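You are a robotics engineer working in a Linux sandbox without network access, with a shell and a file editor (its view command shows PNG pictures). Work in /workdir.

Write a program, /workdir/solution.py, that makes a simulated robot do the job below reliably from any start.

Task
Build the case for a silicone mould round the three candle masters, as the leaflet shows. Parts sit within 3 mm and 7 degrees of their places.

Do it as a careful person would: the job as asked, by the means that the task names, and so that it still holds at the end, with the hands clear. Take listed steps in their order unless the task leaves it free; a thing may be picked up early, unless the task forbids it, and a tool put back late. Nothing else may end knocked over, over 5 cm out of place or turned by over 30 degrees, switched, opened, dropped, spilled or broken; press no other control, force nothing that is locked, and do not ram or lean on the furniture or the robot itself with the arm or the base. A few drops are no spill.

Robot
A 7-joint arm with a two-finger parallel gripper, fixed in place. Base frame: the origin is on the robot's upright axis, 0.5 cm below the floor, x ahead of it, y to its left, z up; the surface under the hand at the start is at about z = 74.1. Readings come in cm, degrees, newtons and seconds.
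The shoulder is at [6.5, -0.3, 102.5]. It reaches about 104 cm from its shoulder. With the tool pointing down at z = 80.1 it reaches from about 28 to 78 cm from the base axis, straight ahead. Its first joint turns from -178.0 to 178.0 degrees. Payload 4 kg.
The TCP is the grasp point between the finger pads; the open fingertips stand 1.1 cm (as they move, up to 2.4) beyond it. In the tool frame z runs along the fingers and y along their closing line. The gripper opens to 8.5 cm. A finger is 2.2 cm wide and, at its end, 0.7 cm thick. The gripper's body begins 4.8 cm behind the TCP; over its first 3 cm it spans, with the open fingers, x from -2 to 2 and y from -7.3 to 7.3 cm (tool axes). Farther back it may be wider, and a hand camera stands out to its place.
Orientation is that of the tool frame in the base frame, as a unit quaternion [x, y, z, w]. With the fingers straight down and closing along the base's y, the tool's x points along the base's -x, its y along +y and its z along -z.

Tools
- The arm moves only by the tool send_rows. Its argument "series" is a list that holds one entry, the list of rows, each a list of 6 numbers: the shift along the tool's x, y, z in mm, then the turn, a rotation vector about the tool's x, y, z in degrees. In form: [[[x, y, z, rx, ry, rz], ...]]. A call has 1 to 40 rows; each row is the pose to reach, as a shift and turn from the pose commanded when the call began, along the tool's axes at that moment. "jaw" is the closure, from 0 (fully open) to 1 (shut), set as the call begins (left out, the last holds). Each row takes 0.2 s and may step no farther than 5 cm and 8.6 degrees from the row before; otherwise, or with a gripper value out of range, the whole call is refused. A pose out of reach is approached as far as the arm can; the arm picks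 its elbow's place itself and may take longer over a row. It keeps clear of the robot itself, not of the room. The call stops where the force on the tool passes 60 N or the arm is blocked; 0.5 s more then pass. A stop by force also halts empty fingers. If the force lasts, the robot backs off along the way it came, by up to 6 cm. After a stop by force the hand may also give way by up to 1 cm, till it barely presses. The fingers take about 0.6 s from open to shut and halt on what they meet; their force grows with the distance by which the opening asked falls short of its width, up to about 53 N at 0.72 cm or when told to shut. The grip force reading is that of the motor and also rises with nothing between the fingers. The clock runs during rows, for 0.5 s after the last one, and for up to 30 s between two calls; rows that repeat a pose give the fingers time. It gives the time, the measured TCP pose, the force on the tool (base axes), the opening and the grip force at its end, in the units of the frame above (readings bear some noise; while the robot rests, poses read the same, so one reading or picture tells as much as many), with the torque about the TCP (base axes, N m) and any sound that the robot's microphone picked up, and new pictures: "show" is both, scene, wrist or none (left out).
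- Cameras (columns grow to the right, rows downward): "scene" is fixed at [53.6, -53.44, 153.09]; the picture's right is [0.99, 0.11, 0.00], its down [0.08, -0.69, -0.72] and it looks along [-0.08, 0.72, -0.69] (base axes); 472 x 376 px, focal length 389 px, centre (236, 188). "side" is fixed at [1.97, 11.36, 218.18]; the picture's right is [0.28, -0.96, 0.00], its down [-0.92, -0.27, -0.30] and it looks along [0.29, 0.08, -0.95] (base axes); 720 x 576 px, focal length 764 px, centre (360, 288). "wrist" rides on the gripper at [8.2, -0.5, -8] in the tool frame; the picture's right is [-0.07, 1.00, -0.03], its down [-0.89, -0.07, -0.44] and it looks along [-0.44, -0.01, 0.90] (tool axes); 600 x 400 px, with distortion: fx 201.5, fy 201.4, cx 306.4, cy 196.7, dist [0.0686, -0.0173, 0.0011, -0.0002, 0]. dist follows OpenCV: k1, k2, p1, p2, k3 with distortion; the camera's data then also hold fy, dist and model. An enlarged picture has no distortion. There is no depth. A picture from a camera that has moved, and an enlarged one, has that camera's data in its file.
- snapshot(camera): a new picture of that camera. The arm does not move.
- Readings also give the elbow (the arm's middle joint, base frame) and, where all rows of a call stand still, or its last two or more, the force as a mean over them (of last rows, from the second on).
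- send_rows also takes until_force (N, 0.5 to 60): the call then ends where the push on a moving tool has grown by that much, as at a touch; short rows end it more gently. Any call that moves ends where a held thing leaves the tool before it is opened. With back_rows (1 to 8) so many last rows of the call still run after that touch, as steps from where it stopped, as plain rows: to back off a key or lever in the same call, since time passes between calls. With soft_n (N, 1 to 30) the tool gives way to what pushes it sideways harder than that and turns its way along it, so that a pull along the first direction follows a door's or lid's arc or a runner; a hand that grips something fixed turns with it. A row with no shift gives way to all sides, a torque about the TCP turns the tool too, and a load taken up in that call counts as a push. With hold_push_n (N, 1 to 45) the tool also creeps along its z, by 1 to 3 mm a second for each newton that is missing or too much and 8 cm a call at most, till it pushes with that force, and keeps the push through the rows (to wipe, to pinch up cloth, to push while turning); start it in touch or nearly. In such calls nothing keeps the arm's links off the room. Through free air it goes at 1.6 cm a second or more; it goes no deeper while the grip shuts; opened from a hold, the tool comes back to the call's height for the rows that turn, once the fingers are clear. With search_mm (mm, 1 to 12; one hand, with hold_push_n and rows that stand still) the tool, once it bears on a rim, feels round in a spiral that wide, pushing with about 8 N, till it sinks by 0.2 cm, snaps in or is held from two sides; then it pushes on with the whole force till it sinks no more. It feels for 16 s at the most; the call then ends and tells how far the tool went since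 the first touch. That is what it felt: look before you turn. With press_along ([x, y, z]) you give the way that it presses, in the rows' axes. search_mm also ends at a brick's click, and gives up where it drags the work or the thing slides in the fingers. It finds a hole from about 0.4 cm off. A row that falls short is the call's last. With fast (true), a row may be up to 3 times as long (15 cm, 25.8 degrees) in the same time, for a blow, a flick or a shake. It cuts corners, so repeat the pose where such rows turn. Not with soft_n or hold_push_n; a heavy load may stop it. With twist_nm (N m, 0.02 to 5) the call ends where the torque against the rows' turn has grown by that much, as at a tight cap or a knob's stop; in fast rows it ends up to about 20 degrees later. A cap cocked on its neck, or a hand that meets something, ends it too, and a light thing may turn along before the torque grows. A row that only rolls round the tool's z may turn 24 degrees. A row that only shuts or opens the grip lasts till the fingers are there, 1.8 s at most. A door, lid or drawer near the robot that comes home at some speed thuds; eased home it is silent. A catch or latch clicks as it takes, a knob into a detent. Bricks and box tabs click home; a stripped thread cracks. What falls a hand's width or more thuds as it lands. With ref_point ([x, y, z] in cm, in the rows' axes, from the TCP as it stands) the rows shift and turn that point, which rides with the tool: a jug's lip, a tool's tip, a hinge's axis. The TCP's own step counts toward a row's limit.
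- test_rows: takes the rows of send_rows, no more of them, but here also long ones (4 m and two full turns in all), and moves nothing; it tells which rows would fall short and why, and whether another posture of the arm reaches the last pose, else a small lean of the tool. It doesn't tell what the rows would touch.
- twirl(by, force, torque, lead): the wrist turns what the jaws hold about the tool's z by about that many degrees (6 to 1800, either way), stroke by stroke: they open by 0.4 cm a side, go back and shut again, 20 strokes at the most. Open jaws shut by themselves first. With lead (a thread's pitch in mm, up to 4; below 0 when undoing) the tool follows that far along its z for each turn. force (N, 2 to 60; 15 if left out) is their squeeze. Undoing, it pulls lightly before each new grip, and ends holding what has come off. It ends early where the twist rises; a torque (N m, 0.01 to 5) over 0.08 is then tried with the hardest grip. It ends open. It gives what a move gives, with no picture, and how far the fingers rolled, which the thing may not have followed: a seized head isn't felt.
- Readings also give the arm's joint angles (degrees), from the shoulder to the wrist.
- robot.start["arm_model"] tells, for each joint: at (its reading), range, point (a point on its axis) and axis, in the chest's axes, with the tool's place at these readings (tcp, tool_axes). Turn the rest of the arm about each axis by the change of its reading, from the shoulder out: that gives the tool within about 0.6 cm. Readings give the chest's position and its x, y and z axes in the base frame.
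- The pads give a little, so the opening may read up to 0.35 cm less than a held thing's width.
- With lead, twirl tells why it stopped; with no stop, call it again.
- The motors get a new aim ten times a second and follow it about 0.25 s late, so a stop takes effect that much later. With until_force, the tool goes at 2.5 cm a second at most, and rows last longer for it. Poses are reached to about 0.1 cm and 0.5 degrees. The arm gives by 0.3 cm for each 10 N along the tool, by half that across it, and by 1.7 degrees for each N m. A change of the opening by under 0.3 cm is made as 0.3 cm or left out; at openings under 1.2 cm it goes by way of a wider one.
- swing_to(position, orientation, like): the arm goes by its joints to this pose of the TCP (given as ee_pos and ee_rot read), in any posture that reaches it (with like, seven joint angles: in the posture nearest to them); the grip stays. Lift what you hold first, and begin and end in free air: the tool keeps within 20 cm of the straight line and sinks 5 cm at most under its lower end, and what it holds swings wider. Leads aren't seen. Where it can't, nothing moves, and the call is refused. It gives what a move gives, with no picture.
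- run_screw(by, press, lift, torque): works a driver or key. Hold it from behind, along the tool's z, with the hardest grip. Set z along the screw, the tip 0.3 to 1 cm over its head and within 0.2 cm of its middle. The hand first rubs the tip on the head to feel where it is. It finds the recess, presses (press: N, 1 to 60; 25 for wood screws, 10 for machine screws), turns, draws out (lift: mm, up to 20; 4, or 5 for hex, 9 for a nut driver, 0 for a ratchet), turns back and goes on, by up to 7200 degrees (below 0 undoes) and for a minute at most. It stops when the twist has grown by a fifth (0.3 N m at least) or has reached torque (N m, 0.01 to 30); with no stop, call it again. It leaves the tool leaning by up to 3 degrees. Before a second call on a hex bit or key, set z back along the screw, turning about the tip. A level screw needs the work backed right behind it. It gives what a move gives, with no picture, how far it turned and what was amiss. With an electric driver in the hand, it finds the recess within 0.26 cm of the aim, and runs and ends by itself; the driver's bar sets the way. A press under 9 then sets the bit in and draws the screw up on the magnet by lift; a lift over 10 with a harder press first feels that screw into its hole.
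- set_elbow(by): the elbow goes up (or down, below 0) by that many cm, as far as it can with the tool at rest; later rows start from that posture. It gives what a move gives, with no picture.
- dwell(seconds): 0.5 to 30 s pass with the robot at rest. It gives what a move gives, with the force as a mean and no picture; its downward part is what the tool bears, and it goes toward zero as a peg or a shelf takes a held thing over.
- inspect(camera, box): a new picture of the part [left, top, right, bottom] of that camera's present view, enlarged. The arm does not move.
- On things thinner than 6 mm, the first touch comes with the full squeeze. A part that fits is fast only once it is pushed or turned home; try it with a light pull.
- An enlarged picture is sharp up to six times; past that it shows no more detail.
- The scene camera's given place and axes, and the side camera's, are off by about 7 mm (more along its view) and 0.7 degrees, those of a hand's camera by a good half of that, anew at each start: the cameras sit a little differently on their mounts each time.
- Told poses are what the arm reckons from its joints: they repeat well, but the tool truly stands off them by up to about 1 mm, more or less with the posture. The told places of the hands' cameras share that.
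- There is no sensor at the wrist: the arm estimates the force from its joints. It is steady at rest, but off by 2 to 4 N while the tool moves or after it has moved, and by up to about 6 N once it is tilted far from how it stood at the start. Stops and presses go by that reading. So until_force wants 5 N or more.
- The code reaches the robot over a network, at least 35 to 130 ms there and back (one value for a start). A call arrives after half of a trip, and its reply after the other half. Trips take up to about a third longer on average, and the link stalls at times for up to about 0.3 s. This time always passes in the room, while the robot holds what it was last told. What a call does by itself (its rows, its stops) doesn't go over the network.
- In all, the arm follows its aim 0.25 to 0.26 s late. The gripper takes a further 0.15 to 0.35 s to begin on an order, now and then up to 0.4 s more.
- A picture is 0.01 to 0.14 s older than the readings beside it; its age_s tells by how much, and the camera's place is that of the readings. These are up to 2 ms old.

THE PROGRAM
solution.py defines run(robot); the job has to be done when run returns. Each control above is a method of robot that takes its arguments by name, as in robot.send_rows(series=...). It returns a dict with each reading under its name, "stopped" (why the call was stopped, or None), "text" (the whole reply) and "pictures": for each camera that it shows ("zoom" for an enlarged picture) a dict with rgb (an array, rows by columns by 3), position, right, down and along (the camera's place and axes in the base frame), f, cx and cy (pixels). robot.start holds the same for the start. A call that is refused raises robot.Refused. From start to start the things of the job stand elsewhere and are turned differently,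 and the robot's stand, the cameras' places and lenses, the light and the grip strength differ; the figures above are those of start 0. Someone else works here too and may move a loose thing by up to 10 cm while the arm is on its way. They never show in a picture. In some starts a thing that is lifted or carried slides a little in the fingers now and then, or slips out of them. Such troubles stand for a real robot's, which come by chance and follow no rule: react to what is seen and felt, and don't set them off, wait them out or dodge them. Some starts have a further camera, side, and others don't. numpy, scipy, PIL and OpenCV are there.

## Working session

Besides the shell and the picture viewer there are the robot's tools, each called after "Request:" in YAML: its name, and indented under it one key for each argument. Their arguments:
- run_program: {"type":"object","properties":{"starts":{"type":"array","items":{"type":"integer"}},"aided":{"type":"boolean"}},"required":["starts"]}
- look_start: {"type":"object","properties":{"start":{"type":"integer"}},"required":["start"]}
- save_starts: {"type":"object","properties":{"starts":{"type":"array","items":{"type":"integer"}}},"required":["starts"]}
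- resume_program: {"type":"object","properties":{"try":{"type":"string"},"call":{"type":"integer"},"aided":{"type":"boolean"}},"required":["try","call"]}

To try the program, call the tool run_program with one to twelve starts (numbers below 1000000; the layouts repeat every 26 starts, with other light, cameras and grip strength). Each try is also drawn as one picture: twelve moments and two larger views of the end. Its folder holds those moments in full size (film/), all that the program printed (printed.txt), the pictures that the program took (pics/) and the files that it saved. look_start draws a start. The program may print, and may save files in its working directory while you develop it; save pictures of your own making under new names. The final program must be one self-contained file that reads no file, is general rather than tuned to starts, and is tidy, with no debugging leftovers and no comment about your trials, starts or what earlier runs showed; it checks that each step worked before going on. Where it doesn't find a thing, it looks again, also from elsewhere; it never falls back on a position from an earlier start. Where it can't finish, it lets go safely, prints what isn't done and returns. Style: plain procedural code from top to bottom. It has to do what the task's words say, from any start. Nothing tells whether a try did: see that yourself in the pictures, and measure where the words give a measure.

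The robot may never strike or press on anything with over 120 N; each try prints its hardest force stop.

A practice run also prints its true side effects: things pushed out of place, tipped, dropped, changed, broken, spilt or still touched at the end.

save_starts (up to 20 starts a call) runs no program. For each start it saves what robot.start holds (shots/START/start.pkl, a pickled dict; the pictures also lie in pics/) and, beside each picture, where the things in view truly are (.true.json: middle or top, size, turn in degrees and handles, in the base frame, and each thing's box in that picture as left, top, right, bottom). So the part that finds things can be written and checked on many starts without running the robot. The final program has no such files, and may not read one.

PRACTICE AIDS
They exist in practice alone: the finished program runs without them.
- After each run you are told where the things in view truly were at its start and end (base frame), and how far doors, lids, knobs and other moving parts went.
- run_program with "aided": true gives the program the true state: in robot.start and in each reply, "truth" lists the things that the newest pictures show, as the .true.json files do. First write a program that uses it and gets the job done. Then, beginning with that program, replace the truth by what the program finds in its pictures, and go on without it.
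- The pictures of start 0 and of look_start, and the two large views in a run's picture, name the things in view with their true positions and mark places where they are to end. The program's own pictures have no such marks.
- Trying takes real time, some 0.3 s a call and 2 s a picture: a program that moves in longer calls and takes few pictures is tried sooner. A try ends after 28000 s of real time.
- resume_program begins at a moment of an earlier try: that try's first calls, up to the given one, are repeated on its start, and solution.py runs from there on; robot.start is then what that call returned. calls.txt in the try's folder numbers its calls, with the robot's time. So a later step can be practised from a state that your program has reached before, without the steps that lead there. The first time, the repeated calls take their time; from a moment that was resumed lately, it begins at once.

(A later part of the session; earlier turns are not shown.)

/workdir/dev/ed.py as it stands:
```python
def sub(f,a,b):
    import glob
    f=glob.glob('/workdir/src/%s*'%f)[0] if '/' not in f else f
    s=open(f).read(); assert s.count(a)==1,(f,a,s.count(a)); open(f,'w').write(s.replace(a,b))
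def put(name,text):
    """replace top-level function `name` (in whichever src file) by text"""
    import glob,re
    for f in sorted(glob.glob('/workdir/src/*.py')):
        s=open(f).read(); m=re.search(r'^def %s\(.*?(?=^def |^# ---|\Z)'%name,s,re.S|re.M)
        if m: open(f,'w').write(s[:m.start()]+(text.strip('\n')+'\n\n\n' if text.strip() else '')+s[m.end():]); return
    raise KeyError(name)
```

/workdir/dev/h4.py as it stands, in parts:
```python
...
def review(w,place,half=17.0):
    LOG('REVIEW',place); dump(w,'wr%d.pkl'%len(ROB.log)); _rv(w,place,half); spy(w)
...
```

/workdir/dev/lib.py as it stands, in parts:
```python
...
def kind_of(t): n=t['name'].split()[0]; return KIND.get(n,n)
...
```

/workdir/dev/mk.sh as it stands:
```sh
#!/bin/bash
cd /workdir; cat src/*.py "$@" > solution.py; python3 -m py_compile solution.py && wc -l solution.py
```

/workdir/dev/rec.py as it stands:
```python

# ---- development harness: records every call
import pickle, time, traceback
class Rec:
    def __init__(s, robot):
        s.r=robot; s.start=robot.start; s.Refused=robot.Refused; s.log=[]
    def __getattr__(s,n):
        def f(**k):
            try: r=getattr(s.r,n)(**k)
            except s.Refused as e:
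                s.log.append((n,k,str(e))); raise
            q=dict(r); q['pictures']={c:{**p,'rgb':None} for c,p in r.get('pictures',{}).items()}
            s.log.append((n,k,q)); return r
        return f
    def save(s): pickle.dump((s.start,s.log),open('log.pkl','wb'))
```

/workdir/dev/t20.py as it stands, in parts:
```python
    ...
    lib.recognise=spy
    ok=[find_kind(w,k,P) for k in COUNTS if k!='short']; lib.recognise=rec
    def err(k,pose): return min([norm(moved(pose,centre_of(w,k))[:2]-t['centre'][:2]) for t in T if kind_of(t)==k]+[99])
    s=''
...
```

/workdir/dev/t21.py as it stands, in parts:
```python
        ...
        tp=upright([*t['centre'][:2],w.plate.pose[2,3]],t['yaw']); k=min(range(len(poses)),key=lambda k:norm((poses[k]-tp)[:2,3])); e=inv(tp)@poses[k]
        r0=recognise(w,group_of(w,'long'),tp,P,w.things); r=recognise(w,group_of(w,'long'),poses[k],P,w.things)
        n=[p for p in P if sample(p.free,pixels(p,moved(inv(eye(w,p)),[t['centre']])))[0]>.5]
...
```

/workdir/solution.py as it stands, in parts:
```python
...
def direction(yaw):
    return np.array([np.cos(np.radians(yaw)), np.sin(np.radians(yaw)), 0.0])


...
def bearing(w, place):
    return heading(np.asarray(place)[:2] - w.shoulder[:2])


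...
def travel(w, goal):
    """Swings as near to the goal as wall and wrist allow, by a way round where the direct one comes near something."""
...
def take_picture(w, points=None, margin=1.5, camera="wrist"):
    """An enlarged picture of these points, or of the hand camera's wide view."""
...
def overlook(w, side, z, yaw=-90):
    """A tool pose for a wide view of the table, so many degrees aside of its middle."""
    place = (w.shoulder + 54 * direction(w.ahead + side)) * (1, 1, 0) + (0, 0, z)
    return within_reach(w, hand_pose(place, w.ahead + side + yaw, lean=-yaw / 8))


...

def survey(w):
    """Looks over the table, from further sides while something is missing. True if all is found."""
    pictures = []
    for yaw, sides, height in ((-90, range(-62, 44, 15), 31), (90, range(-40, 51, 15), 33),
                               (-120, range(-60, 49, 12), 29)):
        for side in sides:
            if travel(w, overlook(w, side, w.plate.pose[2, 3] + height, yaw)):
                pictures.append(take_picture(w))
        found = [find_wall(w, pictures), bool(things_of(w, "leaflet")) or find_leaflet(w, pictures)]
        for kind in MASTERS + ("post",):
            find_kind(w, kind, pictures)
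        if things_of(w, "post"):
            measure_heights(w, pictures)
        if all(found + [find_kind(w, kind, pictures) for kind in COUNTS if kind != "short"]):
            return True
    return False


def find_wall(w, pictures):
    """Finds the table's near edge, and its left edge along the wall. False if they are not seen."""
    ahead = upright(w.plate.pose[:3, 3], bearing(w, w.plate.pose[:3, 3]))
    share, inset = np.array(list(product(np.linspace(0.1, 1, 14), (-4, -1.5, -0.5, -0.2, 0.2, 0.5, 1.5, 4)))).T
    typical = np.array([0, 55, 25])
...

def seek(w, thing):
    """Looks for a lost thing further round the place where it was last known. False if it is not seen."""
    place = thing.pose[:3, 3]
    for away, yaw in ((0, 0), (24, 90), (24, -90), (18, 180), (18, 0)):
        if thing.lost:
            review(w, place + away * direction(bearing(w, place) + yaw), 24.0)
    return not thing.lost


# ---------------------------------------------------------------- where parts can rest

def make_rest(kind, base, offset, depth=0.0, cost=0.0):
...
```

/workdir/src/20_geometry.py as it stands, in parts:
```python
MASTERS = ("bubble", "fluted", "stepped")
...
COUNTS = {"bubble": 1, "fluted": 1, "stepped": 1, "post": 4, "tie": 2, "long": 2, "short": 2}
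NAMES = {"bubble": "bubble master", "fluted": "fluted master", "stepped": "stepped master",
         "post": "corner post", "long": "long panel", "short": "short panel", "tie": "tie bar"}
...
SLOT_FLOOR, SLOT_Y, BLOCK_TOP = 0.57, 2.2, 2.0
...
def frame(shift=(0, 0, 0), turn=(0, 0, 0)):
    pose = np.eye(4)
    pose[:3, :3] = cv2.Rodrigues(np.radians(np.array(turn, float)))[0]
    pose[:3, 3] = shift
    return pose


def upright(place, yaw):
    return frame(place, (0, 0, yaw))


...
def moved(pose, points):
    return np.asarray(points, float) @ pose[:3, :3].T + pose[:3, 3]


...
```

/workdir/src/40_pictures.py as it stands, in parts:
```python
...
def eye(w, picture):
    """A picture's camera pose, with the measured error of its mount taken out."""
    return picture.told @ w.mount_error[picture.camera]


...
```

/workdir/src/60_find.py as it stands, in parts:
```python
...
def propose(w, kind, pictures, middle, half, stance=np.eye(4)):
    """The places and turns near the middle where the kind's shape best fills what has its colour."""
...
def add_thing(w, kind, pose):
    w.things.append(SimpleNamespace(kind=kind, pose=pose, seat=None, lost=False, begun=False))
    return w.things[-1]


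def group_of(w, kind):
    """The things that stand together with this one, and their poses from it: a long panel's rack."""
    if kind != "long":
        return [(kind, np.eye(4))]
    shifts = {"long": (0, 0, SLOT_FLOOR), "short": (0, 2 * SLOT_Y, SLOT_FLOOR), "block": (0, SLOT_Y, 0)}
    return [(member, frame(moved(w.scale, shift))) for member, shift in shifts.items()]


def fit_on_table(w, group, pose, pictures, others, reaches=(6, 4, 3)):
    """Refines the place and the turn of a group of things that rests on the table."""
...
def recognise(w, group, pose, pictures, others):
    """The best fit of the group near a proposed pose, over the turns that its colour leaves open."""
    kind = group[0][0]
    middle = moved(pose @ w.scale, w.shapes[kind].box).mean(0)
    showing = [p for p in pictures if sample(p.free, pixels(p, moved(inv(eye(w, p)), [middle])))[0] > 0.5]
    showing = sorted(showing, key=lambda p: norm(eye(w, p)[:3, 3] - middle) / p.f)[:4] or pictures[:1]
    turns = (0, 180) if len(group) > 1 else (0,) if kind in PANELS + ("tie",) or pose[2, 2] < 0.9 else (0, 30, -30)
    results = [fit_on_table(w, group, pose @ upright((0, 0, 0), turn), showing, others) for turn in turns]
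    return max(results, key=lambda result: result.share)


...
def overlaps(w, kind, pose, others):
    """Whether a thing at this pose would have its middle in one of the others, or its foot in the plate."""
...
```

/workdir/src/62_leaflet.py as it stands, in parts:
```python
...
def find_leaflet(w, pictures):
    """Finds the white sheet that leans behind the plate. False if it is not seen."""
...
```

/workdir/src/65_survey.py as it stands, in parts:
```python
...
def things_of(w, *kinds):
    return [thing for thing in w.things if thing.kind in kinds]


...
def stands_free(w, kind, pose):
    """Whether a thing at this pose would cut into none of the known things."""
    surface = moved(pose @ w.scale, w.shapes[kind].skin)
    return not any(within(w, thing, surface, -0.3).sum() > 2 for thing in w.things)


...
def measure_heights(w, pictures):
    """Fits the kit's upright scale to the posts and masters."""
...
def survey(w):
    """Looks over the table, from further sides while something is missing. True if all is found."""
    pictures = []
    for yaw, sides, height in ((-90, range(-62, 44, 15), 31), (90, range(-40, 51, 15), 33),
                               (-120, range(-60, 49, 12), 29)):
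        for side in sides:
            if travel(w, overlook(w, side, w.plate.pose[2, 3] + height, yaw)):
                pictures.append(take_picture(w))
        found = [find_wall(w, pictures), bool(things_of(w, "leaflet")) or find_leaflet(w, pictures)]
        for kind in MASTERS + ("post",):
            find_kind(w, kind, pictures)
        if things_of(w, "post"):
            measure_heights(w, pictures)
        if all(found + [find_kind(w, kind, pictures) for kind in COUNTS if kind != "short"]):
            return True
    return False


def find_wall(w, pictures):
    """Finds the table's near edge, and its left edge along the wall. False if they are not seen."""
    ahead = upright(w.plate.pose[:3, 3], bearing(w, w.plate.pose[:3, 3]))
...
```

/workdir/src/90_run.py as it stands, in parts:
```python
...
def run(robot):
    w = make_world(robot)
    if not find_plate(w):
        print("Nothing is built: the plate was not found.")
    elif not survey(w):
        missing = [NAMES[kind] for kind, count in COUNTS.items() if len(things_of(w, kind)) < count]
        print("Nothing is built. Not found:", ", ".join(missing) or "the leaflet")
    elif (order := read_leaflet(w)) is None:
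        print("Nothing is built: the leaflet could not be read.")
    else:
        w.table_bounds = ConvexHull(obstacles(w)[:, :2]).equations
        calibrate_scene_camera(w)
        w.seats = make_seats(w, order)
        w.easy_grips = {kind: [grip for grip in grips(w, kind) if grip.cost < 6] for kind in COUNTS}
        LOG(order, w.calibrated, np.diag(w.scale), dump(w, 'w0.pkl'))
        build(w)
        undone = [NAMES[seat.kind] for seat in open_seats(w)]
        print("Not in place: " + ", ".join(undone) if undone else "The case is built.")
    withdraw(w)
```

```bash
cd /workdir && python3 - <<'E'
import sys; sys.path.insert(0,'dev')
from ed import *
put('group_of','''
def group_of(w, kind):
    """The things that stand together with this one, itself first, and their poses from its place on the table."""
    rack = {"long": (0, -SLOT_Y, SLOT_FLOOR), "short": (0, SLOT_Y, SLOT_FLOOR), "block": (0, 0, 0)}
    if kind not in rack:
        return [(kind, np.eye(4))]
    return [(member, frame(moved(w.scale, np.subtract(rack[member], (0, rack[kind][1], 0)))))
            for member in sorted(rack, key=lambda member: member != kind)]
''')
sub('60','''    results = [fit_on_table(w, group, pose @ upright((0, 0, 0), turn), showing, others) for turn in turns]
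''','''    shifts = (0, -2, 2) if len(group) > 1 else (0,)
    results = [fit_on_table(w, group, pose @ upright((shift, 0, 0), turn), showing, others)
               for shift, turn in product(shifts, turns)]
''')
put('find_kind','''
def find_kind(w, kind, count, pictures):
    """Adds the things of this kind that the pictures show, till so many are known."""
    group = group_of(w, kind)
    proposals = propose(w, kind, pictures, w.plate.pose[:3, 3], 76) if len(things_of(w, kind)) < count else []
    for pose in proposals:
        if len(things_of(w, kind)) < count and not overlaps(w, kind, pose, w.things):
            result = recognise(w, group, pose, pictures, w.things)
            on_edge, in_view = [tally.reshape(len(group), -1).sum(1) for tally in (result.on_edge, result.in_view)]
            if (result.share > (0.75 if len(group) > 1 else 0.66) and (on_edge > 0.45 * np.maximum(in_view, 80)).all()
                    and all(stands_free(w, member, result.pose @ offset) for member, offset in group)):
                for member, offset in group:
                    add_thing(w, member, result.pose @ offset)
''')
sub('65','''        for kind in MASTERS + ("post",):
            find_kind(w, kind, pictures)
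        if things_of(w, "post"):
            measure_heights(w, pictures)
        if all(found + [find_kind(w, kind, pictures) for kind in COUNTS if kind != "short"]):
            return True
    return False
''','''        for kind in MASTERS + ("post",):
            find_kind(w, kind, COUNTS[kind], pictures)
        if things_of(w, "post"):
            measure_heights(w, pictures)
        for kind in ("long", "block", "short", "tie"):
            find_kind(w, kind, 2, pictures)
        missing += [NAMES[kind] for kind, count in COUNTS.items() if len(things_of(w, kind)) < count]
        if not missing:
            break
    return missing
''')
sub('65','''        found = [find_wall(w, pictures), bool(things_of(w, "leaflet")) or find_leaflet(w, pictures)]
''','''        missing = [] if find_wall(w, pictures) else ["table edges"]
        missing += [] if things_of(w, "leaflet") or find_leaflet(w, pictures) else ["leaflet"]
''')
sub('65','while something is missing. True if all is found."""','while something is missing. Gives the names of what is not found."""')
sub('90','''    elif not survey(w):
        missing = [NAMES[kind] for kind, count in COUNTS.items() if len(things_of(w, kind)) < count]
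        print("Nothing is built. Not found:", ", ".join(missing) or "the leaflet")
''','''    elif missing := survey(w):
        print("Nothing is built. Not found:", ", ".join(missing))
''')
sub('dev/t20.py',"ok=[find_kind(w,k,P) for k in COUNTS if k!='short']","[find_kind(w,k,COUNTS.get(k,2),P) for k in MASTERS+('post','long','block','short','tie')]; ok=[len(things_of(w,k))==c for k,c in COUNTS.items()]")
sub('dev/t20.py',"if kind_of(t)==k]+[99])","if kind_of(t)==k]+[99])")
E
export OMP_NUM_THREADS=1 OPENBLAS_NUM_THREADS=1
python3 dev/t20.py 027 > /tmp/a.txt 2>&1 & python3 dev/t20.py 025 > /tmp/b.txt 2>&1; wait; cat /tmp/a.txt /tmp/b.txt | sed -E 's/bu .* po/po/'
```

```text
215 [True, True, True, True, True, False, False] maxerr 0.16  po 0.74@3/0.00 lo 0.91@0/0.29 bl 9.00@-1/0.31 sh 9.00@-1/0.54 ti 0.99@1/0.00 21s
217  maxerr 0.33  po 0.76@3/0.00 lo 0.89@0/0.21 bl 0.95@0/0.00 ti 0.95@1/0.00 10s
222  maxerr 0.12  po 0.78@8/0.48 lo 0.90@1/0.00 ti 0.85@1/0.00 6s
225  maxerr 0.11  po 0.83@3/0.00 lo 0.90@1/0.00 ti 0.86@1/0.00 6s
226  maxerr 0.18  po 0.89@3/0.00 lo 0.89@1/0.00 ti 0.84@1/0.00 6s
227  maxerr 0.13  po 0.83@3/0.00 lo 0.92@2/0.36 ti 0.81@1/0.00 6s
228  maxerr 0.11  po 0.70@3/0.00 lo 0.88@1/0.00 ti 0.94@1/0.00 6s
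229  maxerr 0.19  po 0.76@3/0.00 lo 0.96@7/0.68 ti 0.78@1/0.00 7s
230  maxerr 0.29  po 0.83@3/0.00 lo 0.95@1/0.00 ti 0.85@1/0.00 6s
231  maxerr 0.13  po 0.79@3/0.00 lo 0.96@0/0.25 bl 0.97@0/0.00 ti 0.99@1/0.00 10s
232  maxerr 0.21  po 0.88@3/0.00 lo 0.90@4/0.25 ti 0.95@1/0.00 7s
233  maxerr 0.24  po 0.73@3/0.00 lo 0.92@8/0.59 ti 0.90@1/0.00 8s
208  maxerr 0.19  po 0.84@3/0.00 lo 0.93@1/0.00 ti 0.75@1/0.00 6s
210  maxerr 0.46  po 0.75@3/0.00 lo 0.88@0/0.31 bl 0.90@5/0.24 ti 0.96@1/0.00 13s
211  maxerr 0.13  po 0.79@3/0.00 lo 0.86@1/0.00 ti 0.94@1/0.00 6s
212  maxerr 0.21  po 0.81@3/0.00 lo 0.88@1/0.00 ti 0.76@1/0.00 6s
214  maxerr 0.14  po 0.88@3/0.00 lo 0.92@0/0.55 bl 0.91@0/0.00 ti 0.87@1/0.00 10s
215  maxerr 0.15  po 0.77@3/0.00 lo 0.87@1/0.00 ti 0.97@1/0.00 5s
219  maxerr 0.17  po 0.85@3/0.00 lo 0.88@6/0.25 ti 0.71@1/0.00 7s
220  maxerr 0.11  po 0.81@4/0.49 lo 0.94@1/0.00 ti 0.95@1/0.00 6s
221  maxerr 0.11  po 0.90@3/0.00 lo 0.94@1/0.00 ti 0.93@1/0.00 6s
223  maxerr 0.16  po 0.83@3/0.00 lo 0.89@8/0.22 ti 0.86@1/0.00 8s
224  maxerr 0.24  po 0.85@3/0.00 lo 0.93@0/0.21 bl 0.93@0/0.00 ti 0.76@1/0.00 9s
```

```bash
cd /workdir && python3 - <<'E'
import sys; sys.path.insert(0,'dev')
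from ed import *
put('find_kind','''
def find_kind(w, kind, pictures, least_share):
    """Adds the things of this kind that the pictures show, till all of them are known."""
    group, count = group_of(w, kind), COUNTS.get(kind, 2)
    least_share += 0.09 * (len(group) > 1)
    proposals = propose(w, kind, pictures, w.plate.pose[:3, 3], 76) if len(things_of(w, kind)) < count else []
    for pose in proposals:
        if len(things_of(w, kind)) < count and not overlaps(w, kind, pose, w.things):
            result = recognise(w, group, pose, pictures, w.things)
            on_edge, in_view = [tally.reshape(len(group), -1).sum(1) for tally in (result.on_edge, result.in_view)]
            if (result.share > least_share and (on_edge > 0.45 * np.maximum(in_view, 80)).all()
                    and all(stands_free(w, member, result.pose @ offset) for member, offset in group)):
                for member, offset in group:
                    add_thing(w, member, result.pose @ offset)
''')
put('survey','''
def survey(w):
    """Looks over the table, from further sides while something is missing. Gives the names of what is not found."""
    pictures = []
    for yaw, sides, height, least_share in ((-90, range(-62, 44, 15), 31, 0.66), (90, range(-40, 51, 15), 33, 0.64),
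                                            (-120, range(-60, 49, 12), 29, 0.6)):
        latest = [take_picture(w) for side in sides if travel(w, overlook(w, side, w.plate.pose[2, 3] + height, yaw))]
        pictures += latest
        batches = [pictures] + [latest] * (0 < len(latest) < len(pictures))
        missing = [] if find_wall(w, pictures) else ["table edges"]
        missing += [] if things_of(w, "leaflet") or find_leaflet(w, pictures) else ["leaflet"]
        for batch, kind in product(batches, MASTERS + ("post",)):
            find_kind(w, kind, batch, least_share)
        if things_of(w, "post"):
            measure_heights(w, pictures)
        for batch, kind in product(batches, ("long", "block", "short", "tie")):
            find_kind(w, kind, batch, least_share)
        missing += [NAMES[kind] for kind, count in COUNTS.items() if len(things_of(w, kind)) < count]
        if not missing:
            break
    return missing
''')
put('seek','''
def seek(w, thing):
    """Looks for a lost thing round the place where it was last known, then all over. False if it is not seen."""
    last = thing.pose[:3, 3]
    places = [last + away * direction(bearing(w, last) + yaw)
              for away, yaw in ((0, 0), (24, 90), (24, -90), (18, 180), (18, 0))]
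    for place in places + [w.shoulder + 58 * direction(w.ahead + side) for side in (-45, -22, 0, 22, 45)]:
        if thing.lost:
            review(w, place, 24.0)
    return not thing.lost
''')
E
dev/mk.sh dev/rec.py dev/h4.py; python3 -m pyflakes solution.py | head
```

```text
1959 solution.py
python3.13: No module named pyflakes
```

Request:
run_program:
  starts: [222,229,233,234,235,236,237,238,239,240,241,242]
  aided: true

```text
start 222: the program ran to its end; ended at 662 s after 371 calls; force stops 0; side effects: none; picture: runs/028_start222/film.png
truly, at the start (base frame, cm): mould case plate middle [39.3, 53.6, 76.7], turned -89.0 degrees; corner post middle [35.1, 31.9, 80.0], turned -40.0 degrees; corner post middle [38.6, 27.3, 80.0], turned -34.0 degrees; corner post middle [57.9, 19.3, 80.0], turned -63.0 degrees; corner post middle [59.7, 23.4, 80.0], turned -49.0 degrees; bubble candle master middle [31.0, 80.9, 78.2], turned -38.0 degrees; fluted candle master middle [14.5, 57.6, 78.2], turned 0.0 degrees; stepped candle master middle [3.8, 64.0, 78.2], turned 43.0 degrees; long wall panel middle [23.4, 78.6, 79.5], turned 140.0 degrees; short wall panel middle [20.9, 75.6, 79.5], turned 140.0 degrees; tie bar middle [13.3, 69.3, 76.3], turned -10.0 degrees; long wall panel middle [58.0, 44.2, 79.5], turned 160.0 degrees; short wall panel middle [56.6, 40.5, 79.5], turned 160.0 degrees; tie bar middle [42.5, 29.5, 76.3], turned 38.0 degrees; panel block middle [57.3, 42.3, 76.5], turned -20.0 degrees
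truly, at the end (base frame, cm): mould case plate middle [39.3, 53.6, 76.7], turned -89.0 degrees; corner post middle [43.5, 62.6, 80.9], turned 1.0 degrees; corner post middle [43.7, 44.6, 80.9], turned 91.0 degrees; corner post middle [35.0, 62.5, 80.9], turned -90.0 degrees; corner post middle [35.2, 44.5, 80.9], turned 1.0 degrees; bubble candle master middle [39.3, 58.9, 79.9], turned 1.0 degrees; fluted candle master middle [39.4, 53.6, 80.0], turned 1.0 degrees; stepped candle master middle [39.4, 48.2, 79.9], turned 1.0 degrees; long wall panel middle [35.1, 53.5, 80.6], turned 90.0 degrees; short wall panel middle [39.5, 44.5, 80.6], turned 1.0 degrees; tie bar middle [39.5, 44.5, 85.3], turned -89.0 degrees; long wall panel middle [43.6, 53.6, 80.6], turned -89.0 degrees; short wall panel middle [39.3, 62.5, 80.6], turned -180.0 degrees; tie bar middle [39.3, 62.6, 85.3], turned -89.0 degrees; panel block middle [57.3, 42.3, 76.5], turned -20.0 degrees
Not in place: corner post

start 229: the program ran to its end; ended at 638 s after 367 calls; force stops 0; side effects: none; picture: runs/028_start229/film.png
truly, at the start (base frame, cm): mould case plate middle [44.9, 33.1, 78.0], turned 107.0 degrees; corner post middle [43.3, 14.3, 81.2], turned -53.0 degrees; corner post middle [51.2, 7.4, 81.2], turned -35.0 degrees; corner post middle [45.4, 7.8, 81.2], turned -70.0 degrees; corner post middle [59.6, 7.3, 81.2], turned -15.0 degrees; bubble candle master middle [19.2, 80.3, 79.4], turned 55.0 degrees; fluted candle master middle [40.1, 59.6, 79.5], turned 24.0 degrees; stepped candle master middle [5.8, 63.8, 79.4], turned 22.0 degrees; long wall panel middle [30.2, 57.2, 80.7], turned 119.0 degrees; short wall panel middle [26.6, 55.2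, 80.7], turned 119.0 degrees; tie bar middle [15.9, 50.9, 77.6], turned -140.0 degrees; long wall panel middle [63.7, 16.0, 80.7], turned 153.0 degrees; short wall panel middle [61.8, 12.3, 80.7], turned 153.0 degrees; tie bar middle [70.3, 30.5, 77.6], turned 21.0 degrees; panel block middle [62.7, 14.2, 77.8], turned -27.0 degrees
truly, at the end (base frame, cm): mould case plate middle [44.9, 33.1, 78.0], turned 107.0 degrees; corner post middle [51.9, 25.5, 82.0], turned 17.0 degrees; corner post middle [43.5, 22.9, 82.0], turned 17.0 degrees; corner post middle [46.5, 43.3, 82.0], turned -73.0 degrees; corner post middle [38.0, 40.7, 82.0], turned -73.0 degrees; bubble candle master middle [43.3, 38.4, 81.1], turned 17.0 degrees; fluted candle master middle [45.0, 33.1, 81.1], turned 107.0 degrees; stepped candle master middle [46.6, 27.8, 81.1], turned 107.0 degrees; long wall panel middle [40.7, 31.8, 81.7], turned 107.0 degrees; short wall panel middle [47.7, 24.2, 81.7], turned 17.0 degrees; tie bar middle [42.2, 42.0, 86.2], turned 107.0 degrees; long wall panel middle [49.2, 34.4, 81.7], turned 107.0 degrees; short wall panel middle [42.2, 42.0, 81.7], turned -163.0 degrees; tie bar middle [47.7, 24.2, 86.2], turned -73.0 degrees; panel block middle [62.7, 14.2, 77.8], turned -27.0 degrees
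The case is built.

start 233: the program ran to its end; ended at 605 s after 363 calls; force stops 0; side effects: none; picture: runs/028_start233/film.png
truly, at the start (base frame, cm): mould case plate middle [61.7, 10.3, 77.1], turned -112.0 degrees; corner post middle [50.4, -9.7, 80.1], turned -90.0 degrees; corner post middle [48.4, -15.4, 80.1], turned -115.0 degrees; corner post middle [55.9, -22.7, 80.1], turned -35.0 degrees; corner post middle [61.3, -33.0, 80.1], turned -78.0 degrees; bubble candle master middle [61.3, 31.3, 78.5], turned -117.0 degrees; fluted candle master middle [49.7, 57.6, 78.5], turned -82.0 degrees; stepped candle master middle [41.6, 40.8, 78.5], turned 134.0 degrees; long wall panel middle [53.6, 38.1, 79.7], turned 100.0 degrees; short wall panel middle [49.3, 37.3, 79.7], turned 100.0 degrees; tie bar middle [42.6, 26.9, 76.7], turned 148.0 degrees; long wall panel middle [69.3, -19.4, 79.7], turned 88.0 degrees; short wall panel middle [64.9, -19.3, 79.7], turned 88.0 degrees; tie bar middle [81.3, -36.4, 76.7], turned 176.0 degrees; panel block middle [67.1, -19.3, 76.9], turned -92.0 degrees
truly, at the end (base frame, cm): mould case plate middle [61.8, 10.2, 77.1], turned -112.0 degrees; corner post middle [70.0, 17.7, 80.9], turned -112.0 degrees; corner post middle [62.4, -0.8, 80.9], turned 158.0 degrees; corner post middle [53.6, 2.8, 80.9], turned -22.0 degrees; corner post middle [61.1, 21.3, 80.9], turned -113.0 degrees; bubble candle master middle [64.0, 15.8, 80.0], turned -112.0 degrees; fluted candle master middle [61.8, 10.3, 80.1], turned -22.0 degrees; stepped candle master middle [59.5, 4.7, 80.0], turned 157.0 degrees; long wall panel middle [66.2, 8.5, 80.7], turned 68.0 degrees; short wall panel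 middle [65.6, 19.4, 80.7], turned 158.0 degrees; tie bar middle [65.6, 19.5, 84.9], turned 68.0 degrees; long wall panel middle [57.4, 12.1, 80.7], turned -112.0 degrees; short wall panel middle [58.0, 0.9, 80.7], turned 158.0 degrees; tie bar middle [58.0, 1.0, 84.9], turned -112.0 degrees; panel block middle [51.3, 37.7, 76.9], turned -79.0 degrees; leaflet middle [89.3, 25.2, 89.5], turned -83.0 degrees
The case is built.

start 234: the program ran to its end; ended at 568 s after 352 calls; force stops 0; side effects: none; picture: runs/028_start234/film.png
truly, at the start (base frame, cm): mould case plate middle [61.6, 24.3, 75.3], turned -54.0 degrees; corner post middle [56.6, 1.8, 78.5], turned -69.0 degrees; corner post middle [53.9, -4.7, 78.5], turned -68.0 degrees; corner post middle [61.7, -5.2, 78.5], turned -74.0 degrees; corner post middle [61.7, -17.0, 78.5], turned -42.0 degrees; bubble candle master middle [42.5, 21.5, 76.7], turned 72.0 degrees; fluted candle master middle [14.5, 56.3, 76.8], turned -39.0 degrees; stepped candle master middle [44.5, 37.0, 76.7], turned -37.0 degrees; long wall panel middle [43.4, 59.7, 78.0], turned 111.0 degrees; short wall panel middle [39.1, 58.0, 78.0], turned 111.0 degrees; tie bar middle [27.7, 37.9, 74.9], turned -113.0 degrees; long wall panel middle [74.5, -1.2, 78.0], turned 126.0 degrees; short wall panel middle [70.8, -3.9, 78.0], turned 126.0 degrees; tie bar middle [80.3, 8.3, 74.9], turned 62.0 degrees; panel block middle [72.6, -2.6, 75.1], turned -54.0 degrees
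truly, at the end (base frame, cm): mould case plate middle [61.6, 24.3, 75.3], turned -54.0 degrees; corner post middle [59.5, 35.8, 79.3], turned -54.0 degrees; corner post middle [71.8, 18.8, 79.3], turned -54.0 degrees; corner post middle [63.7, 12.9, 79.3], turned -54.0 degrees; corner post middle [51.4, 30.0, 79.3], turned 36.0 degrees; bubble candle master middle [57.9, 29.5, 78.4], turned 36.0 degrees; fluted candle master middle [61.6, 24.4, 78.4], turned -144.0 degrees; stepped candle master middle [65.3, 19.3, 78.4], turned -144.0 degrees; long wall panel middle [57.6, 21.4, 79.1], turned -54.0 degrees; short wall panel middle [67.7, 15.9, 79.1], turned 36.0 degrees; tie bar middle [55.4, 32.9, 83.5], turned -54.0 degrees; long wall panel middle [65.7, 27.3, 79.1], turned 126.0 degrees; short wall panel middle [55.5, 32.9, 79.1], turned -144.0 degrees; tie bar middle [67.8, 15.9, 83.5], turned 126.0 degrees; panel block middle [41.3, 58.9, 75.1], turned -69.0 degrees; leaflet middle [83.4, 42.1, 87.1], turned -53.0 degrees
The case is built.

start 235: the program ran to its end; ended at 598 s after 351 calls; force stops 0; side effects: none; picture: runs/028_start235/film.png
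truly, at the start (base frame, cm): mould case plate middle [51.7, 42.6, 79.5], turned 127.0 degrees; corner post middle [50.9, 18.3, 82.6], turned -44.0 degrees; corner post middle [55.8, 15.3, 82.6], turned -39.0 degrees; corner post middle [54.9, 5.6, 82.6], turned -68.0 degrees; corner post middle [59.3, 14.2, 82.6], turned -46.0 degrees; bubble candle master middle [17.7, 54.4, 80.9], turned -45.0 degrees; fluted candle master middle [30.7, 35.8, 80.9], turned -45.0 degrees; stepped candle master middle [27.4, 42.6, 80.9], turned -48.0 degrees; long wall panel middle [30.3, 62.4, 82.2], turned 150.0 degrees; short wall panel middle [28.2, 58.9, 82.2], turned 150.0 degrees; tie bar middle [39.4, 64.2, 79.1], turned -106.0 degrees; long wall panel middle [68.9, 20.7, 82.2], turned 135.0 degrees; short wall panel middle [66.1, 17.8, 82.2], turned 135.0 degrees; tie bar middle [63.1, 2.6, 79.1], turned 19.0 degrees
truly, at the end (base frame, cm): mould case plate middle [51.7, 42.6, 79.5], turned 127.0 degrees; corner post middle [49.7, 52.6, 83.5], turned 37.0 degrees; corner post middle [53.7, 32.7, 83.5], turned 37.0 degrees; corner post middle [60.7, 37.9, 83.5], turned -53.0 degrees; corner post middle [42.7, 47.3, 83.5], turned -53.0 degrees; bubble candle master middle [48.5, 47.0, 82.5], turned -53.0 degrees; fluted candle master middle [51.7, 42.6, 82.6], turned -53.0 degrees; stepped candle master middle [55.1, 38.2, 82.5], turned 37.0 degrees; long wall panel middle [48.2, 40.0, 83.2], turned -53.0 degrees; short wall panel middle [57.2, 35.3, 83.2], turned 37.0 degrees; tie bar middle [57.2, 35.3, 87.6], turned -53.0 degrees; long wall panel middle [55.2, 45.2, 83.2], turned -53.0 degrees; short wall panel middle [46.2, 49.9, 83.2], turned 37.0 degrees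; tie bar middle [46.2, 49.9, 87.6], turned 127.0 degrees
The case is built.

start 236: the program ran to its end; ended at 605 s after 355 calls; force stops 0; side effects: none; picture: runs/028_start236/film.png
truly, at the start (base frame, cm): mould case plate middle [58.7, 36.4, 74.3], turned 145.0 degrees; corner post middle [45.2, 14.5, 77.4], turned -59.0 degrees; corner post middle [46.7, 10.6, 77.4], turned -55.0 degrees; corner post middle [69.3, 6.8, 77.4], turned -6.0 degrees; corner post middle [56.6, 14.2, 77.4], turned -46.0 degrees; bubble candle master middle [29.9, 52.9, 75.6], turned 171.0 degrees; fluted candle master middle [46.9, 25.1, 75.7], turned 12.0 degrees; stepped candle master middle [24.1, 71.9, 75.6], turned 117.0 degrees; long wall panel middle [45.3, 63.9, 76.9], turned 85.0 degrees; short wall panel middle [41.1, 64.2, 76.9], turned 85.0 degrees; tie bar middle [36.1, 46.1, 73.9], turned -83.0 degrees; long wall panel middle [78.1, 21.0, 76.9], turned 137.0 degrees; short wall panel middle [75.3, 18.0, 76.9], turned 137.0 degrees; tie bar middle [72.1, -5.3, 73.9], turned 16.0 degrees; panel block middle [76.7, 19.5, 74.1], turned -43.0 degrees
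truly, at the end (base frame, cm): mould case plate middle [58.7, 36.4, 74.3], turned 145.0 degrees; corner post middle [69.1, 34.6, 78.2], turned 55.0 degrees; corner post middle [53.6, 45.6, 78.2], turned -35.0 degrees; corner post middle [48.4, 38.2, 78.2], turned 54.0 degrees; corner post middle [63.9, 27.3, 78.2], turned -35.0 degrees; bubble candle master middle [54.2, 39.7, 77.3], turned 145.0 degrees; fluted candle master middle [58.8, 36.4, 77.3], turned -35.0 degrees; stepped candle master middle [63.4, 33.2, 77.3], turned 55.0 degrees; long wall panel middle [61.3, 40.1, 77.9], turned -35.0 degrees; short wall panel middle [51.1, 41.9, 77.9], turned 55.0 degrees; tie bar middle [51.0, 41.9, 82.2], turned -35.0 degrees; long wall panel middle [56.1, 32.7, 77.9], turned 145.0 degrees; short wall panel middle [66.5, 31.0, 77.9], turned -125.0 degrees; tie bar middle [66.5, 31.0, 82.2], turned 145.0 degrees; panel block middle [43.2, 64.1, 74.1], turned -96.0 degrees; leaflet middle [80.6, 51.6, 85.4], turned -59.0 degrees
The case is built.

start 237: the program ran to its end; ended at 619 s after 370 calls; force stops 0; side effects: none; picture: runs/028_start237/film.png
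truly, at the start (base frame, cm): mould case plate middle [59.2, 23.8, 73.3], turned 50.0 degrees; corner post middle [60.5, 8.9, 76.1], turned -88.0 degrees; corner post middle [56.4, 1.9, 76.1], turned -80.0 degrees; corner post middle [66.1, 4.3, 76.1], turned -63.0 degrees; corner post middle [66.5, -5.8, 76.1], turned -77.0 degrees; bubble candle master middle [55.9, 40.4, 74.5], turned -150.0 degrees; fluted candle master middle [35.8, 46.5, 74.6], turned -179.0 degrees; stepped candle master middle [36.0, 36.5, 74.5], turned 39.0 degrees; long wall panel middle [47.6, 62.2, 75.7], turned 151.0 degrees; short wall panel middle [45.6, 58.6, 75.7], turned 151.0 degrees; tie bar middle [23.5, 69.1, 72.9], turned -70.0 degrees; long wall panel middle [73.8, 11.4, 75.7], turned 130.0 degrees; short wall panel middle [70.7, 8.8, 75.7], turned 130.0 degrees; tie bar middle [76.9, -10.5, 72.9], turned 160.0 degrees; leaflet middle [81.0, 37.5, 85.8], turned -55.0 degrees; panel block middle [72.2, 10.1, 73.1], turned -50.0 degrees
truly, at the end (base frame, cm): mould case plate middle [59.2, 23.8, 73.3], turned 50.0 degrees; corner post middle [68.5, 28.1, 76.9], turned 140.0 degrees; corner post middle [56.6, 14.0, 76.9], turned -129.0 degrees; corner post middle [49.9, 19.6, 76.9], turned -40.0 degrees; corner post middle [61.7, 33.8, 76.9], turned -130.0 degrees; bubble candle master middle [62.7, 28.1, 76.0], turned -130.0 degrees; fluted candle master middle [59.2, 23.8, 76.1], turned 140.0 degrees; stepped candle master middle [55.6, 19.6, 76.0], turned 49.0 degrees; long wall panel middle [55.9, 26.7, 76.7], turned -130.0 degrees; short wall panel middle [53.3, 16.8, 76.7], turned 140.0 degrees; tie bar middle [53.3, 16.8, 80.7], turned -130.0 degrees; long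 wall panel middle [62.6, 21.1, 76.7], turned -130.0 degrees; short wall panel middle [65.1, 31.0, 76.7], turned -40.0 degrees; tie bar middle [65.1, 31.0, 80.7], turned 50.0 degrees; leaflet middle [81.0, 37.5, 85.8], turned -55.0 degrees; panel block middle [72.3, 10.1, 73.1], turned -49.0 degrees
The case is built.

start 238: the program ran to its end; ended at 608 s after 363 calls; force stops 0; side effects: none; picture: runs/028_start238/film.png
truly, at the start (base frame, cm): mould case plate middle [45.5, 44.8, 76.4], turned 140.0 degrees; corner post middle [48.0, 24.7, 79.3], turned -44.0 degrees; corner post middle [59.1, 20.2, 79.3], turned -27.0 degrees; corner post middle [66.2, 17.2, 79.3], turned -65.0 degrees; corner post middle [79.9, 11.8, 79.3], turned -21.0 degrees; bubble candle master middle [41.2, 75.9, 77.7], turned 138.0 degrees; fluted candle master middle [22.1, 45.7, 77.7], turned -6.0 degrees; stepped candle master middle [8.9, 53.0, 77.7], turned -122.0 degrees; long wall panel middle [22.1, 69.2, 78.9], turned 134.0 degrees; short wall panel middle [18.4, 65.7, 78.9], turned 134.0 degrees; tie bar middle [1.4, 60.5, 76.0], turned -21.0 degrees; long wall panel middle [72.4, 30.8, 78.9], turned 123.0 degrees; short wall panel middle [68.2, 28.0, 78.9], turned 123.0 degrees; tie bar middle [48.2, 19.3, 76.0], turned 49.0 degrees; panel block middle [20.3, 67.4, 76.2], turned -46.0 degrees
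truly, at the end (base frame, cm): mould case plate middle [45.6, 44.8, 76.4], turned 140.0 degrees; corner post middle [57.8, 41.7, 80.1], turned -40.0 degrees; corner post middle [40.3, 56.3, 80.1], turned 50.0 degrees; corner post middle [50.8, 33.4, 80.1], turned -40.0 degrees; corner post middle [33.3, 48.0, 80.1], turned 50.0 degrees; bubble candle master middle [40.3, 49.2, 79.2], turned 140.0 degrees; fluted candle master middle [45.6, 44.8, 79.3], turned -130.0 degrees; stepped candle master middle [50.8, 40.4, 79.2], turned 140.0 degrees; long wall panel middle [49.1, 49.0, 79.9], turned -40.0 degrees; short wall panel middle [36.8, 52.2, 79.9], turned 50.0 degrees; tie bar middle [54.3, 37.5, 84.0], turned -40.0 degrees; long wall panel middle [42.1, 40.7, 79.9], turned -40.0 degrees; short wall panel middle [54.4, 37.5, 79.9], turned -130.0 degrees; tie bar middle [36.8, 52.2, 84.0], turned 140.0 degrees; panel block middle [20.3, 67.4, 76.2], turned -46.0 degrees
The case is built.

start 239: the program ran to its end; ended at 600 s after 373 calls; force stops 0; side effects: none; picture: runs/028_start239/film.png
truly, at the start (base frame, cm): mould case plate middle [63.4, 27.1, 66.1], turned -54.0 degrees; corner post middle [48.9, 8.2, 68.8], turned -50.0 degrees; corner post middle [50.0, 0.5, 68.8], turned -45.0 degrees; corner post middle [65.0, 4.2, 68.8], turned -20.0 degrees; corner post middle [60.6, -0.3, 68.8], turned -77.0 degrees; bubble candle master middle [43.0, 31.5, 67.3], turned 70.0 degrees; fluted candle master middle [24.4, 68.2, 67.4], turned -135.0 degrees; stepped candle master middle [48.0, 17.8, 67.3], turned 36.0 degrees; long wall panel middle [41.1, 46.8, 68.4], turned 90.0 degrees; short wall panel middle [36.7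, 46.7, 68.4], turned 90.0 degrees; tie bar middle [31.3, 64.8, 65.8], turned 150.0 degrees; long wall panel middle [78.9, 6.3, 68.4], turned 114.0 degrees; short wall panel middle [74.9, 4.6, 68.4], turned -66.0 degrees; tie bar middle [64.4, -20.7, 65.8], turned 30.0 degrees; panel block middle [76.9, 5.4, 66.0], turned -66.0 degrees
truly, at the end (base frame, cm): mould case plate middle [63.6, 27.2, 66.1], turned -54.0 degrees; corner post middle [73.2, 22.0, 69.5], turned -144.0 degrees; corner post middle [61.5, 38.0, 69.5], turned 36.0 degrees; corner post middle [53.8, 32.5, 69.5], turned 36.0 degrees; corner post middle [65.6, 16.4, 69.5], turned -54.0 degrees; bubble candle master middle [60.0, 32.0, 68.7], turned 36.0 degrees; fluted candle master middle [63.5, 27.2, 68.8], turned -144.0 degrees; stepped candle master middle [67.0, 22.4, 68.7], turned -54.0 degrees; long wall panel middle [67.3, 30.0, 69.3], turned -54.0 degrees; short wall panel middle [57.6, 35.2, 69.3], turned 36.0 degrees; tie bar middle [69.4, 19.2, 73.0], turned 126.0 degrees; long wall panel middle [59.7, 24.4, 69.3], turned 126.0 degrees; short wall panel middle [69.4, 19.2, 69.3], turned 36.0 degrees; tie bar middle [57.7, 35.3, 73.0], turned 126.0 degrees; panel block middle [38.9, 46.7, 66.0], turned -90.0 degrees; leaflet middle [80.4, 47.0, 76.4], turned -56.0 degrees
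The case is built.

start 240: the program ran to its end; ended at 628 s after 388 calls; force stops 0; side effects: none; picture: runs/028_start240/film.png
truly, at the start (base frame, cm): mould case plate middle [28.4, 43.4, 75.8], turned 95.0 degrees; corner post middle [49.1, 27.3, 78.6], turned -7.0 degrees; corner post middle [47.9, 20.4, 78.6], turned -47.0 degrees; corner post middle [55.2, 22.4, 78.6], turned -40.0 degrees; corner post middle [46.7, 12.9, 78.6], turned -8.0 degrees; bubble candle master middle [5.6, 45.1, 77.0], turned 134.0 degrees; fluted candle master middle [-0.7, 78.0, 77.1], turned 171.0 degrees; stepped candle master middle [-18.8, 57.9, 77.0], turned 11.0 degrees; long wall panel middle [3.4, 63.4, 78.2], turned 133.0 degrees; short wall panel middle [-0.2, 60.0, 78.2], turned 133.0 degrees; tie bar middle [16.6, 69.0, 75.4], turned -164.0 degrees; long wall panel middle [60.0, 35.5, 78.2], turned 149.0 degrees; short wall panel middle [57.4, 31.2, 78.2], turned 149.0 degrees; tie bar middle [64.7, 7.1, 75.4], turned 39.0 degrees; panel block middle [58.7, 33.4, 75.6], turned -31.0 degrees; leaflet middle [56.1, 58.4, 87.3], turned -41.0 degrees
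truly, at the end (base frame, cm): mould case plate middle [28.4, 43.4, 75.8], turned 95.0 degrees; corner post middle [24.1, 31.5, 79.4], turned 95.0 degrees; corner post middle [32.7, 55.1, 79.4], turned 5.0 degrees; corner post middle [22.0, 54.1, 79.4], turned 5.0 degrees; corner post middle [34.8, 32.5, 79.4], turned -85.0 degrees; bubble candle master middle [27.8, 50.2, 78.5], turned 95.0 degrees; fluted candle master middle [28.4, 43.4, 78.6], turned -175.0 degrees; stepped candle master middle [29.0, 36.6, 78.5], turned 6.0 degrees; long wall panel middle [23.0, 42.9, 79.1], turned 95.0 degrees; short wall panel middle [29.5, 32.0, 79.1], turned 5.0 degrees; tie bar middle [29.5, 32.0, 83.2], turned 95.0 degrees; long wall panel middle [33.8, 43.9, 79.1], turned -85.0 degrees; short wall panel middle [27.4, 54.6, 79.1], turned -175.0 degrees; tie bar middle [27.4, 54.6, 83.2], turned 95.0 degrees; panel block middle [58.7, 33.3, 75.6], turned -31.0 degrees; leaflet middle [56.1, 58.4, 87.3], turned -41.0 degrees
The case is built.

start 241: the program ran to its end; ended at 658 s after 377 calls; force stops 0; side effects: none; picture: runs/028_start241/film.png
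truly, at the start (base frame, cm): mould case plate middle [50.7, 42.1, 73.5], turned -122.0 degrees; corner post middle [60.6, 27.0, 76.6], turned -55.0 degrees; corner post middle [47.5, 25.1, 76.6], turned -78.0 degrees; corner post middle [49.8, 17.2, 76.6], turned -8.0 degrees; corner post middle [57.8, 14.5, 76.6], turned -83.0 degrees; bubble candle master middle [51.0, 75.8, 74.9], turned -61.0 degrees; fluted candle master middle [41.9, 52.9, 74.9], turned 52.0 degrees; stepped candle master middle [24.4, 49.3, 74.9], turned 163.0 degrees; long wall panel middle [32.9, 65.1, 76.1], turned 130.0 degrees; short wall panel middle [29.9, 62.6, 76.1], turned 130.0 degrees; tie bar middle [20.8, 60.0, 73.1], turned -124.0 degrees; long wall panel middle [76.5, 26.7, 76.1], turned 113.0 degrees; short wall panel middle [73.0, 25.1, 76.1], turned 113.0 degrees; tie bar middle [67.4, 4.9, 73.1], turned -34.0 degrees; panel block middle [74.8, 25.9, 73.3], turned -67.0 degrees; leaflet middle [72.4, 59.7, 85.9], turned -39.0 degrees
truly, at the end (base frame, cm): mould case plate middle [50.7, 42.0, 73.5], turned -122.0 degrees; corner post middle [51.8, 51.7, 77.4], turned -122.0 degrees; corner post middle [58.9, 47.3, 77.4], turned -122.0 degrees; corner post middle [49.7, 32.4, 77.4], turned 58.0 degrees; corner post middle [42.7, 36.8, 77.4], turned -32.0 degrees; bubble candle master middle [53.5, 46.5, 76.5], turned -32.0 degrees; fluted candle master middle [50.8, 42.1, 76.5], turned -31.0 degrees; stepped candle master middle [48.0, 37.6, 76.5], turned 148.0 degrees; long wall panel middle [54.3, 39.9, 77.1], turned 59.0 degrees; short wall panel middle [55.4, 49.5, 77.1], turned 149.0 degrees; tie bar middle [46.2, 34.6, 81.4], turned 58.0 degrees; long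 wall panel middle [47.3, 44.2, 77.1], turned -122.0 degrees; short wall panel middle [46.2, 34.6, 77.1], turned 149.0 degrees; tie bar middle [55.3, 49.5, 81.4], turned -122.0 degrees; panel block middle [75.2, 26.1, 73.3], turned -67.0 degrees; leaflet middle [72.4, 59.7, 85.9], turned -39.0 degrees
The case is built.

start 242: the program ran to its end; ended at 581 s after 358 calls; force stops 0; side effects: none; picture: runs/028_start242/film.png
truly, at the start (base frame, cm): mould case plate middle [49.7, 25.5, 65.8], turned 23.0 degrees; corner post middle [52.8, 16.0, 68.7], turned -37.0 degrees; corner post middle [49.9, 10.1, 68.7], turned -39.0 degrees; corner post middle [55.6, 9.3, 68.7], turned -96.0 degrees; corner post middle [65.1, 11.2, 68.7], turned -62.0 degrees; bubble candle master middle [27.6, 41.6, 67.1], turned 32.0 degrees; fluted candle master middle [51.2, 55.3, 67.1], turned 113.0 degrees; stepped candle master middle [56.7, 41.9, 67.1], turned 2.0 degrees; long wall panel middle [45.5, 45.4, 68.3], turned 91.0 degrees; short wall panel middle [41.7, 45.3, 68.3], turned 91.0 degrees; tie bar middle [20.9, 57.6, 65.4], turned 165.0 degrees; long wall panel middle [81.0, 12.9, 68.3], turned 124.0 degrees; short wall panel middle [77.8, 10.7, 68.3], turned 124.0 degrees; tie bar middle [69.1, -13.9, 65.4], turned -145.0 degrees
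truly, at the end (base frame, cm): mould case plate middle [49.7, 25.5, 65.8], turned 23.0 degrees; corner post middle [56.1, 32.7, 69.5], turned -68.0 degrees; corner post middle [40.0, 26.0, 69.5], turned 113.0 degrees; corner post middle [59.3, 25.1, 69.5], turned -67.0 degrees; corner post middle [43.3, 18.4, 69.5], turned 22.0 degrees; bubble candle master middle [44.9, 23.5, 68.6], turned 23.0 degrees; fluted candle master middle [49.7, 25.5, 68.6], turned 113.0 degrees; stepped candle master middle [54.5, 27.5, 68.6], turned 23.0 degrees; long wall panel middle [48.1, 29.4, 69.2], turned 23.0 degrees; short wall panel middle [41.6, 22.2, 69.2], turned -67.0 degrees; tie bar middle [41.7, 22.2, 73.3], turned -157.0 degrees; long wall panel middle [51.3, 21.7, 69.2], turned -157.0 degrees; short wall panel middle [57.7, 28.9, 69.2], turned -67.0 degrees; tie bar middle [57.7, 28.9, 73.3], turned 23.0 degrees; panel block middle [43.5, 45.4, 65.6], turned -89.0 degrees
The case is built.
```

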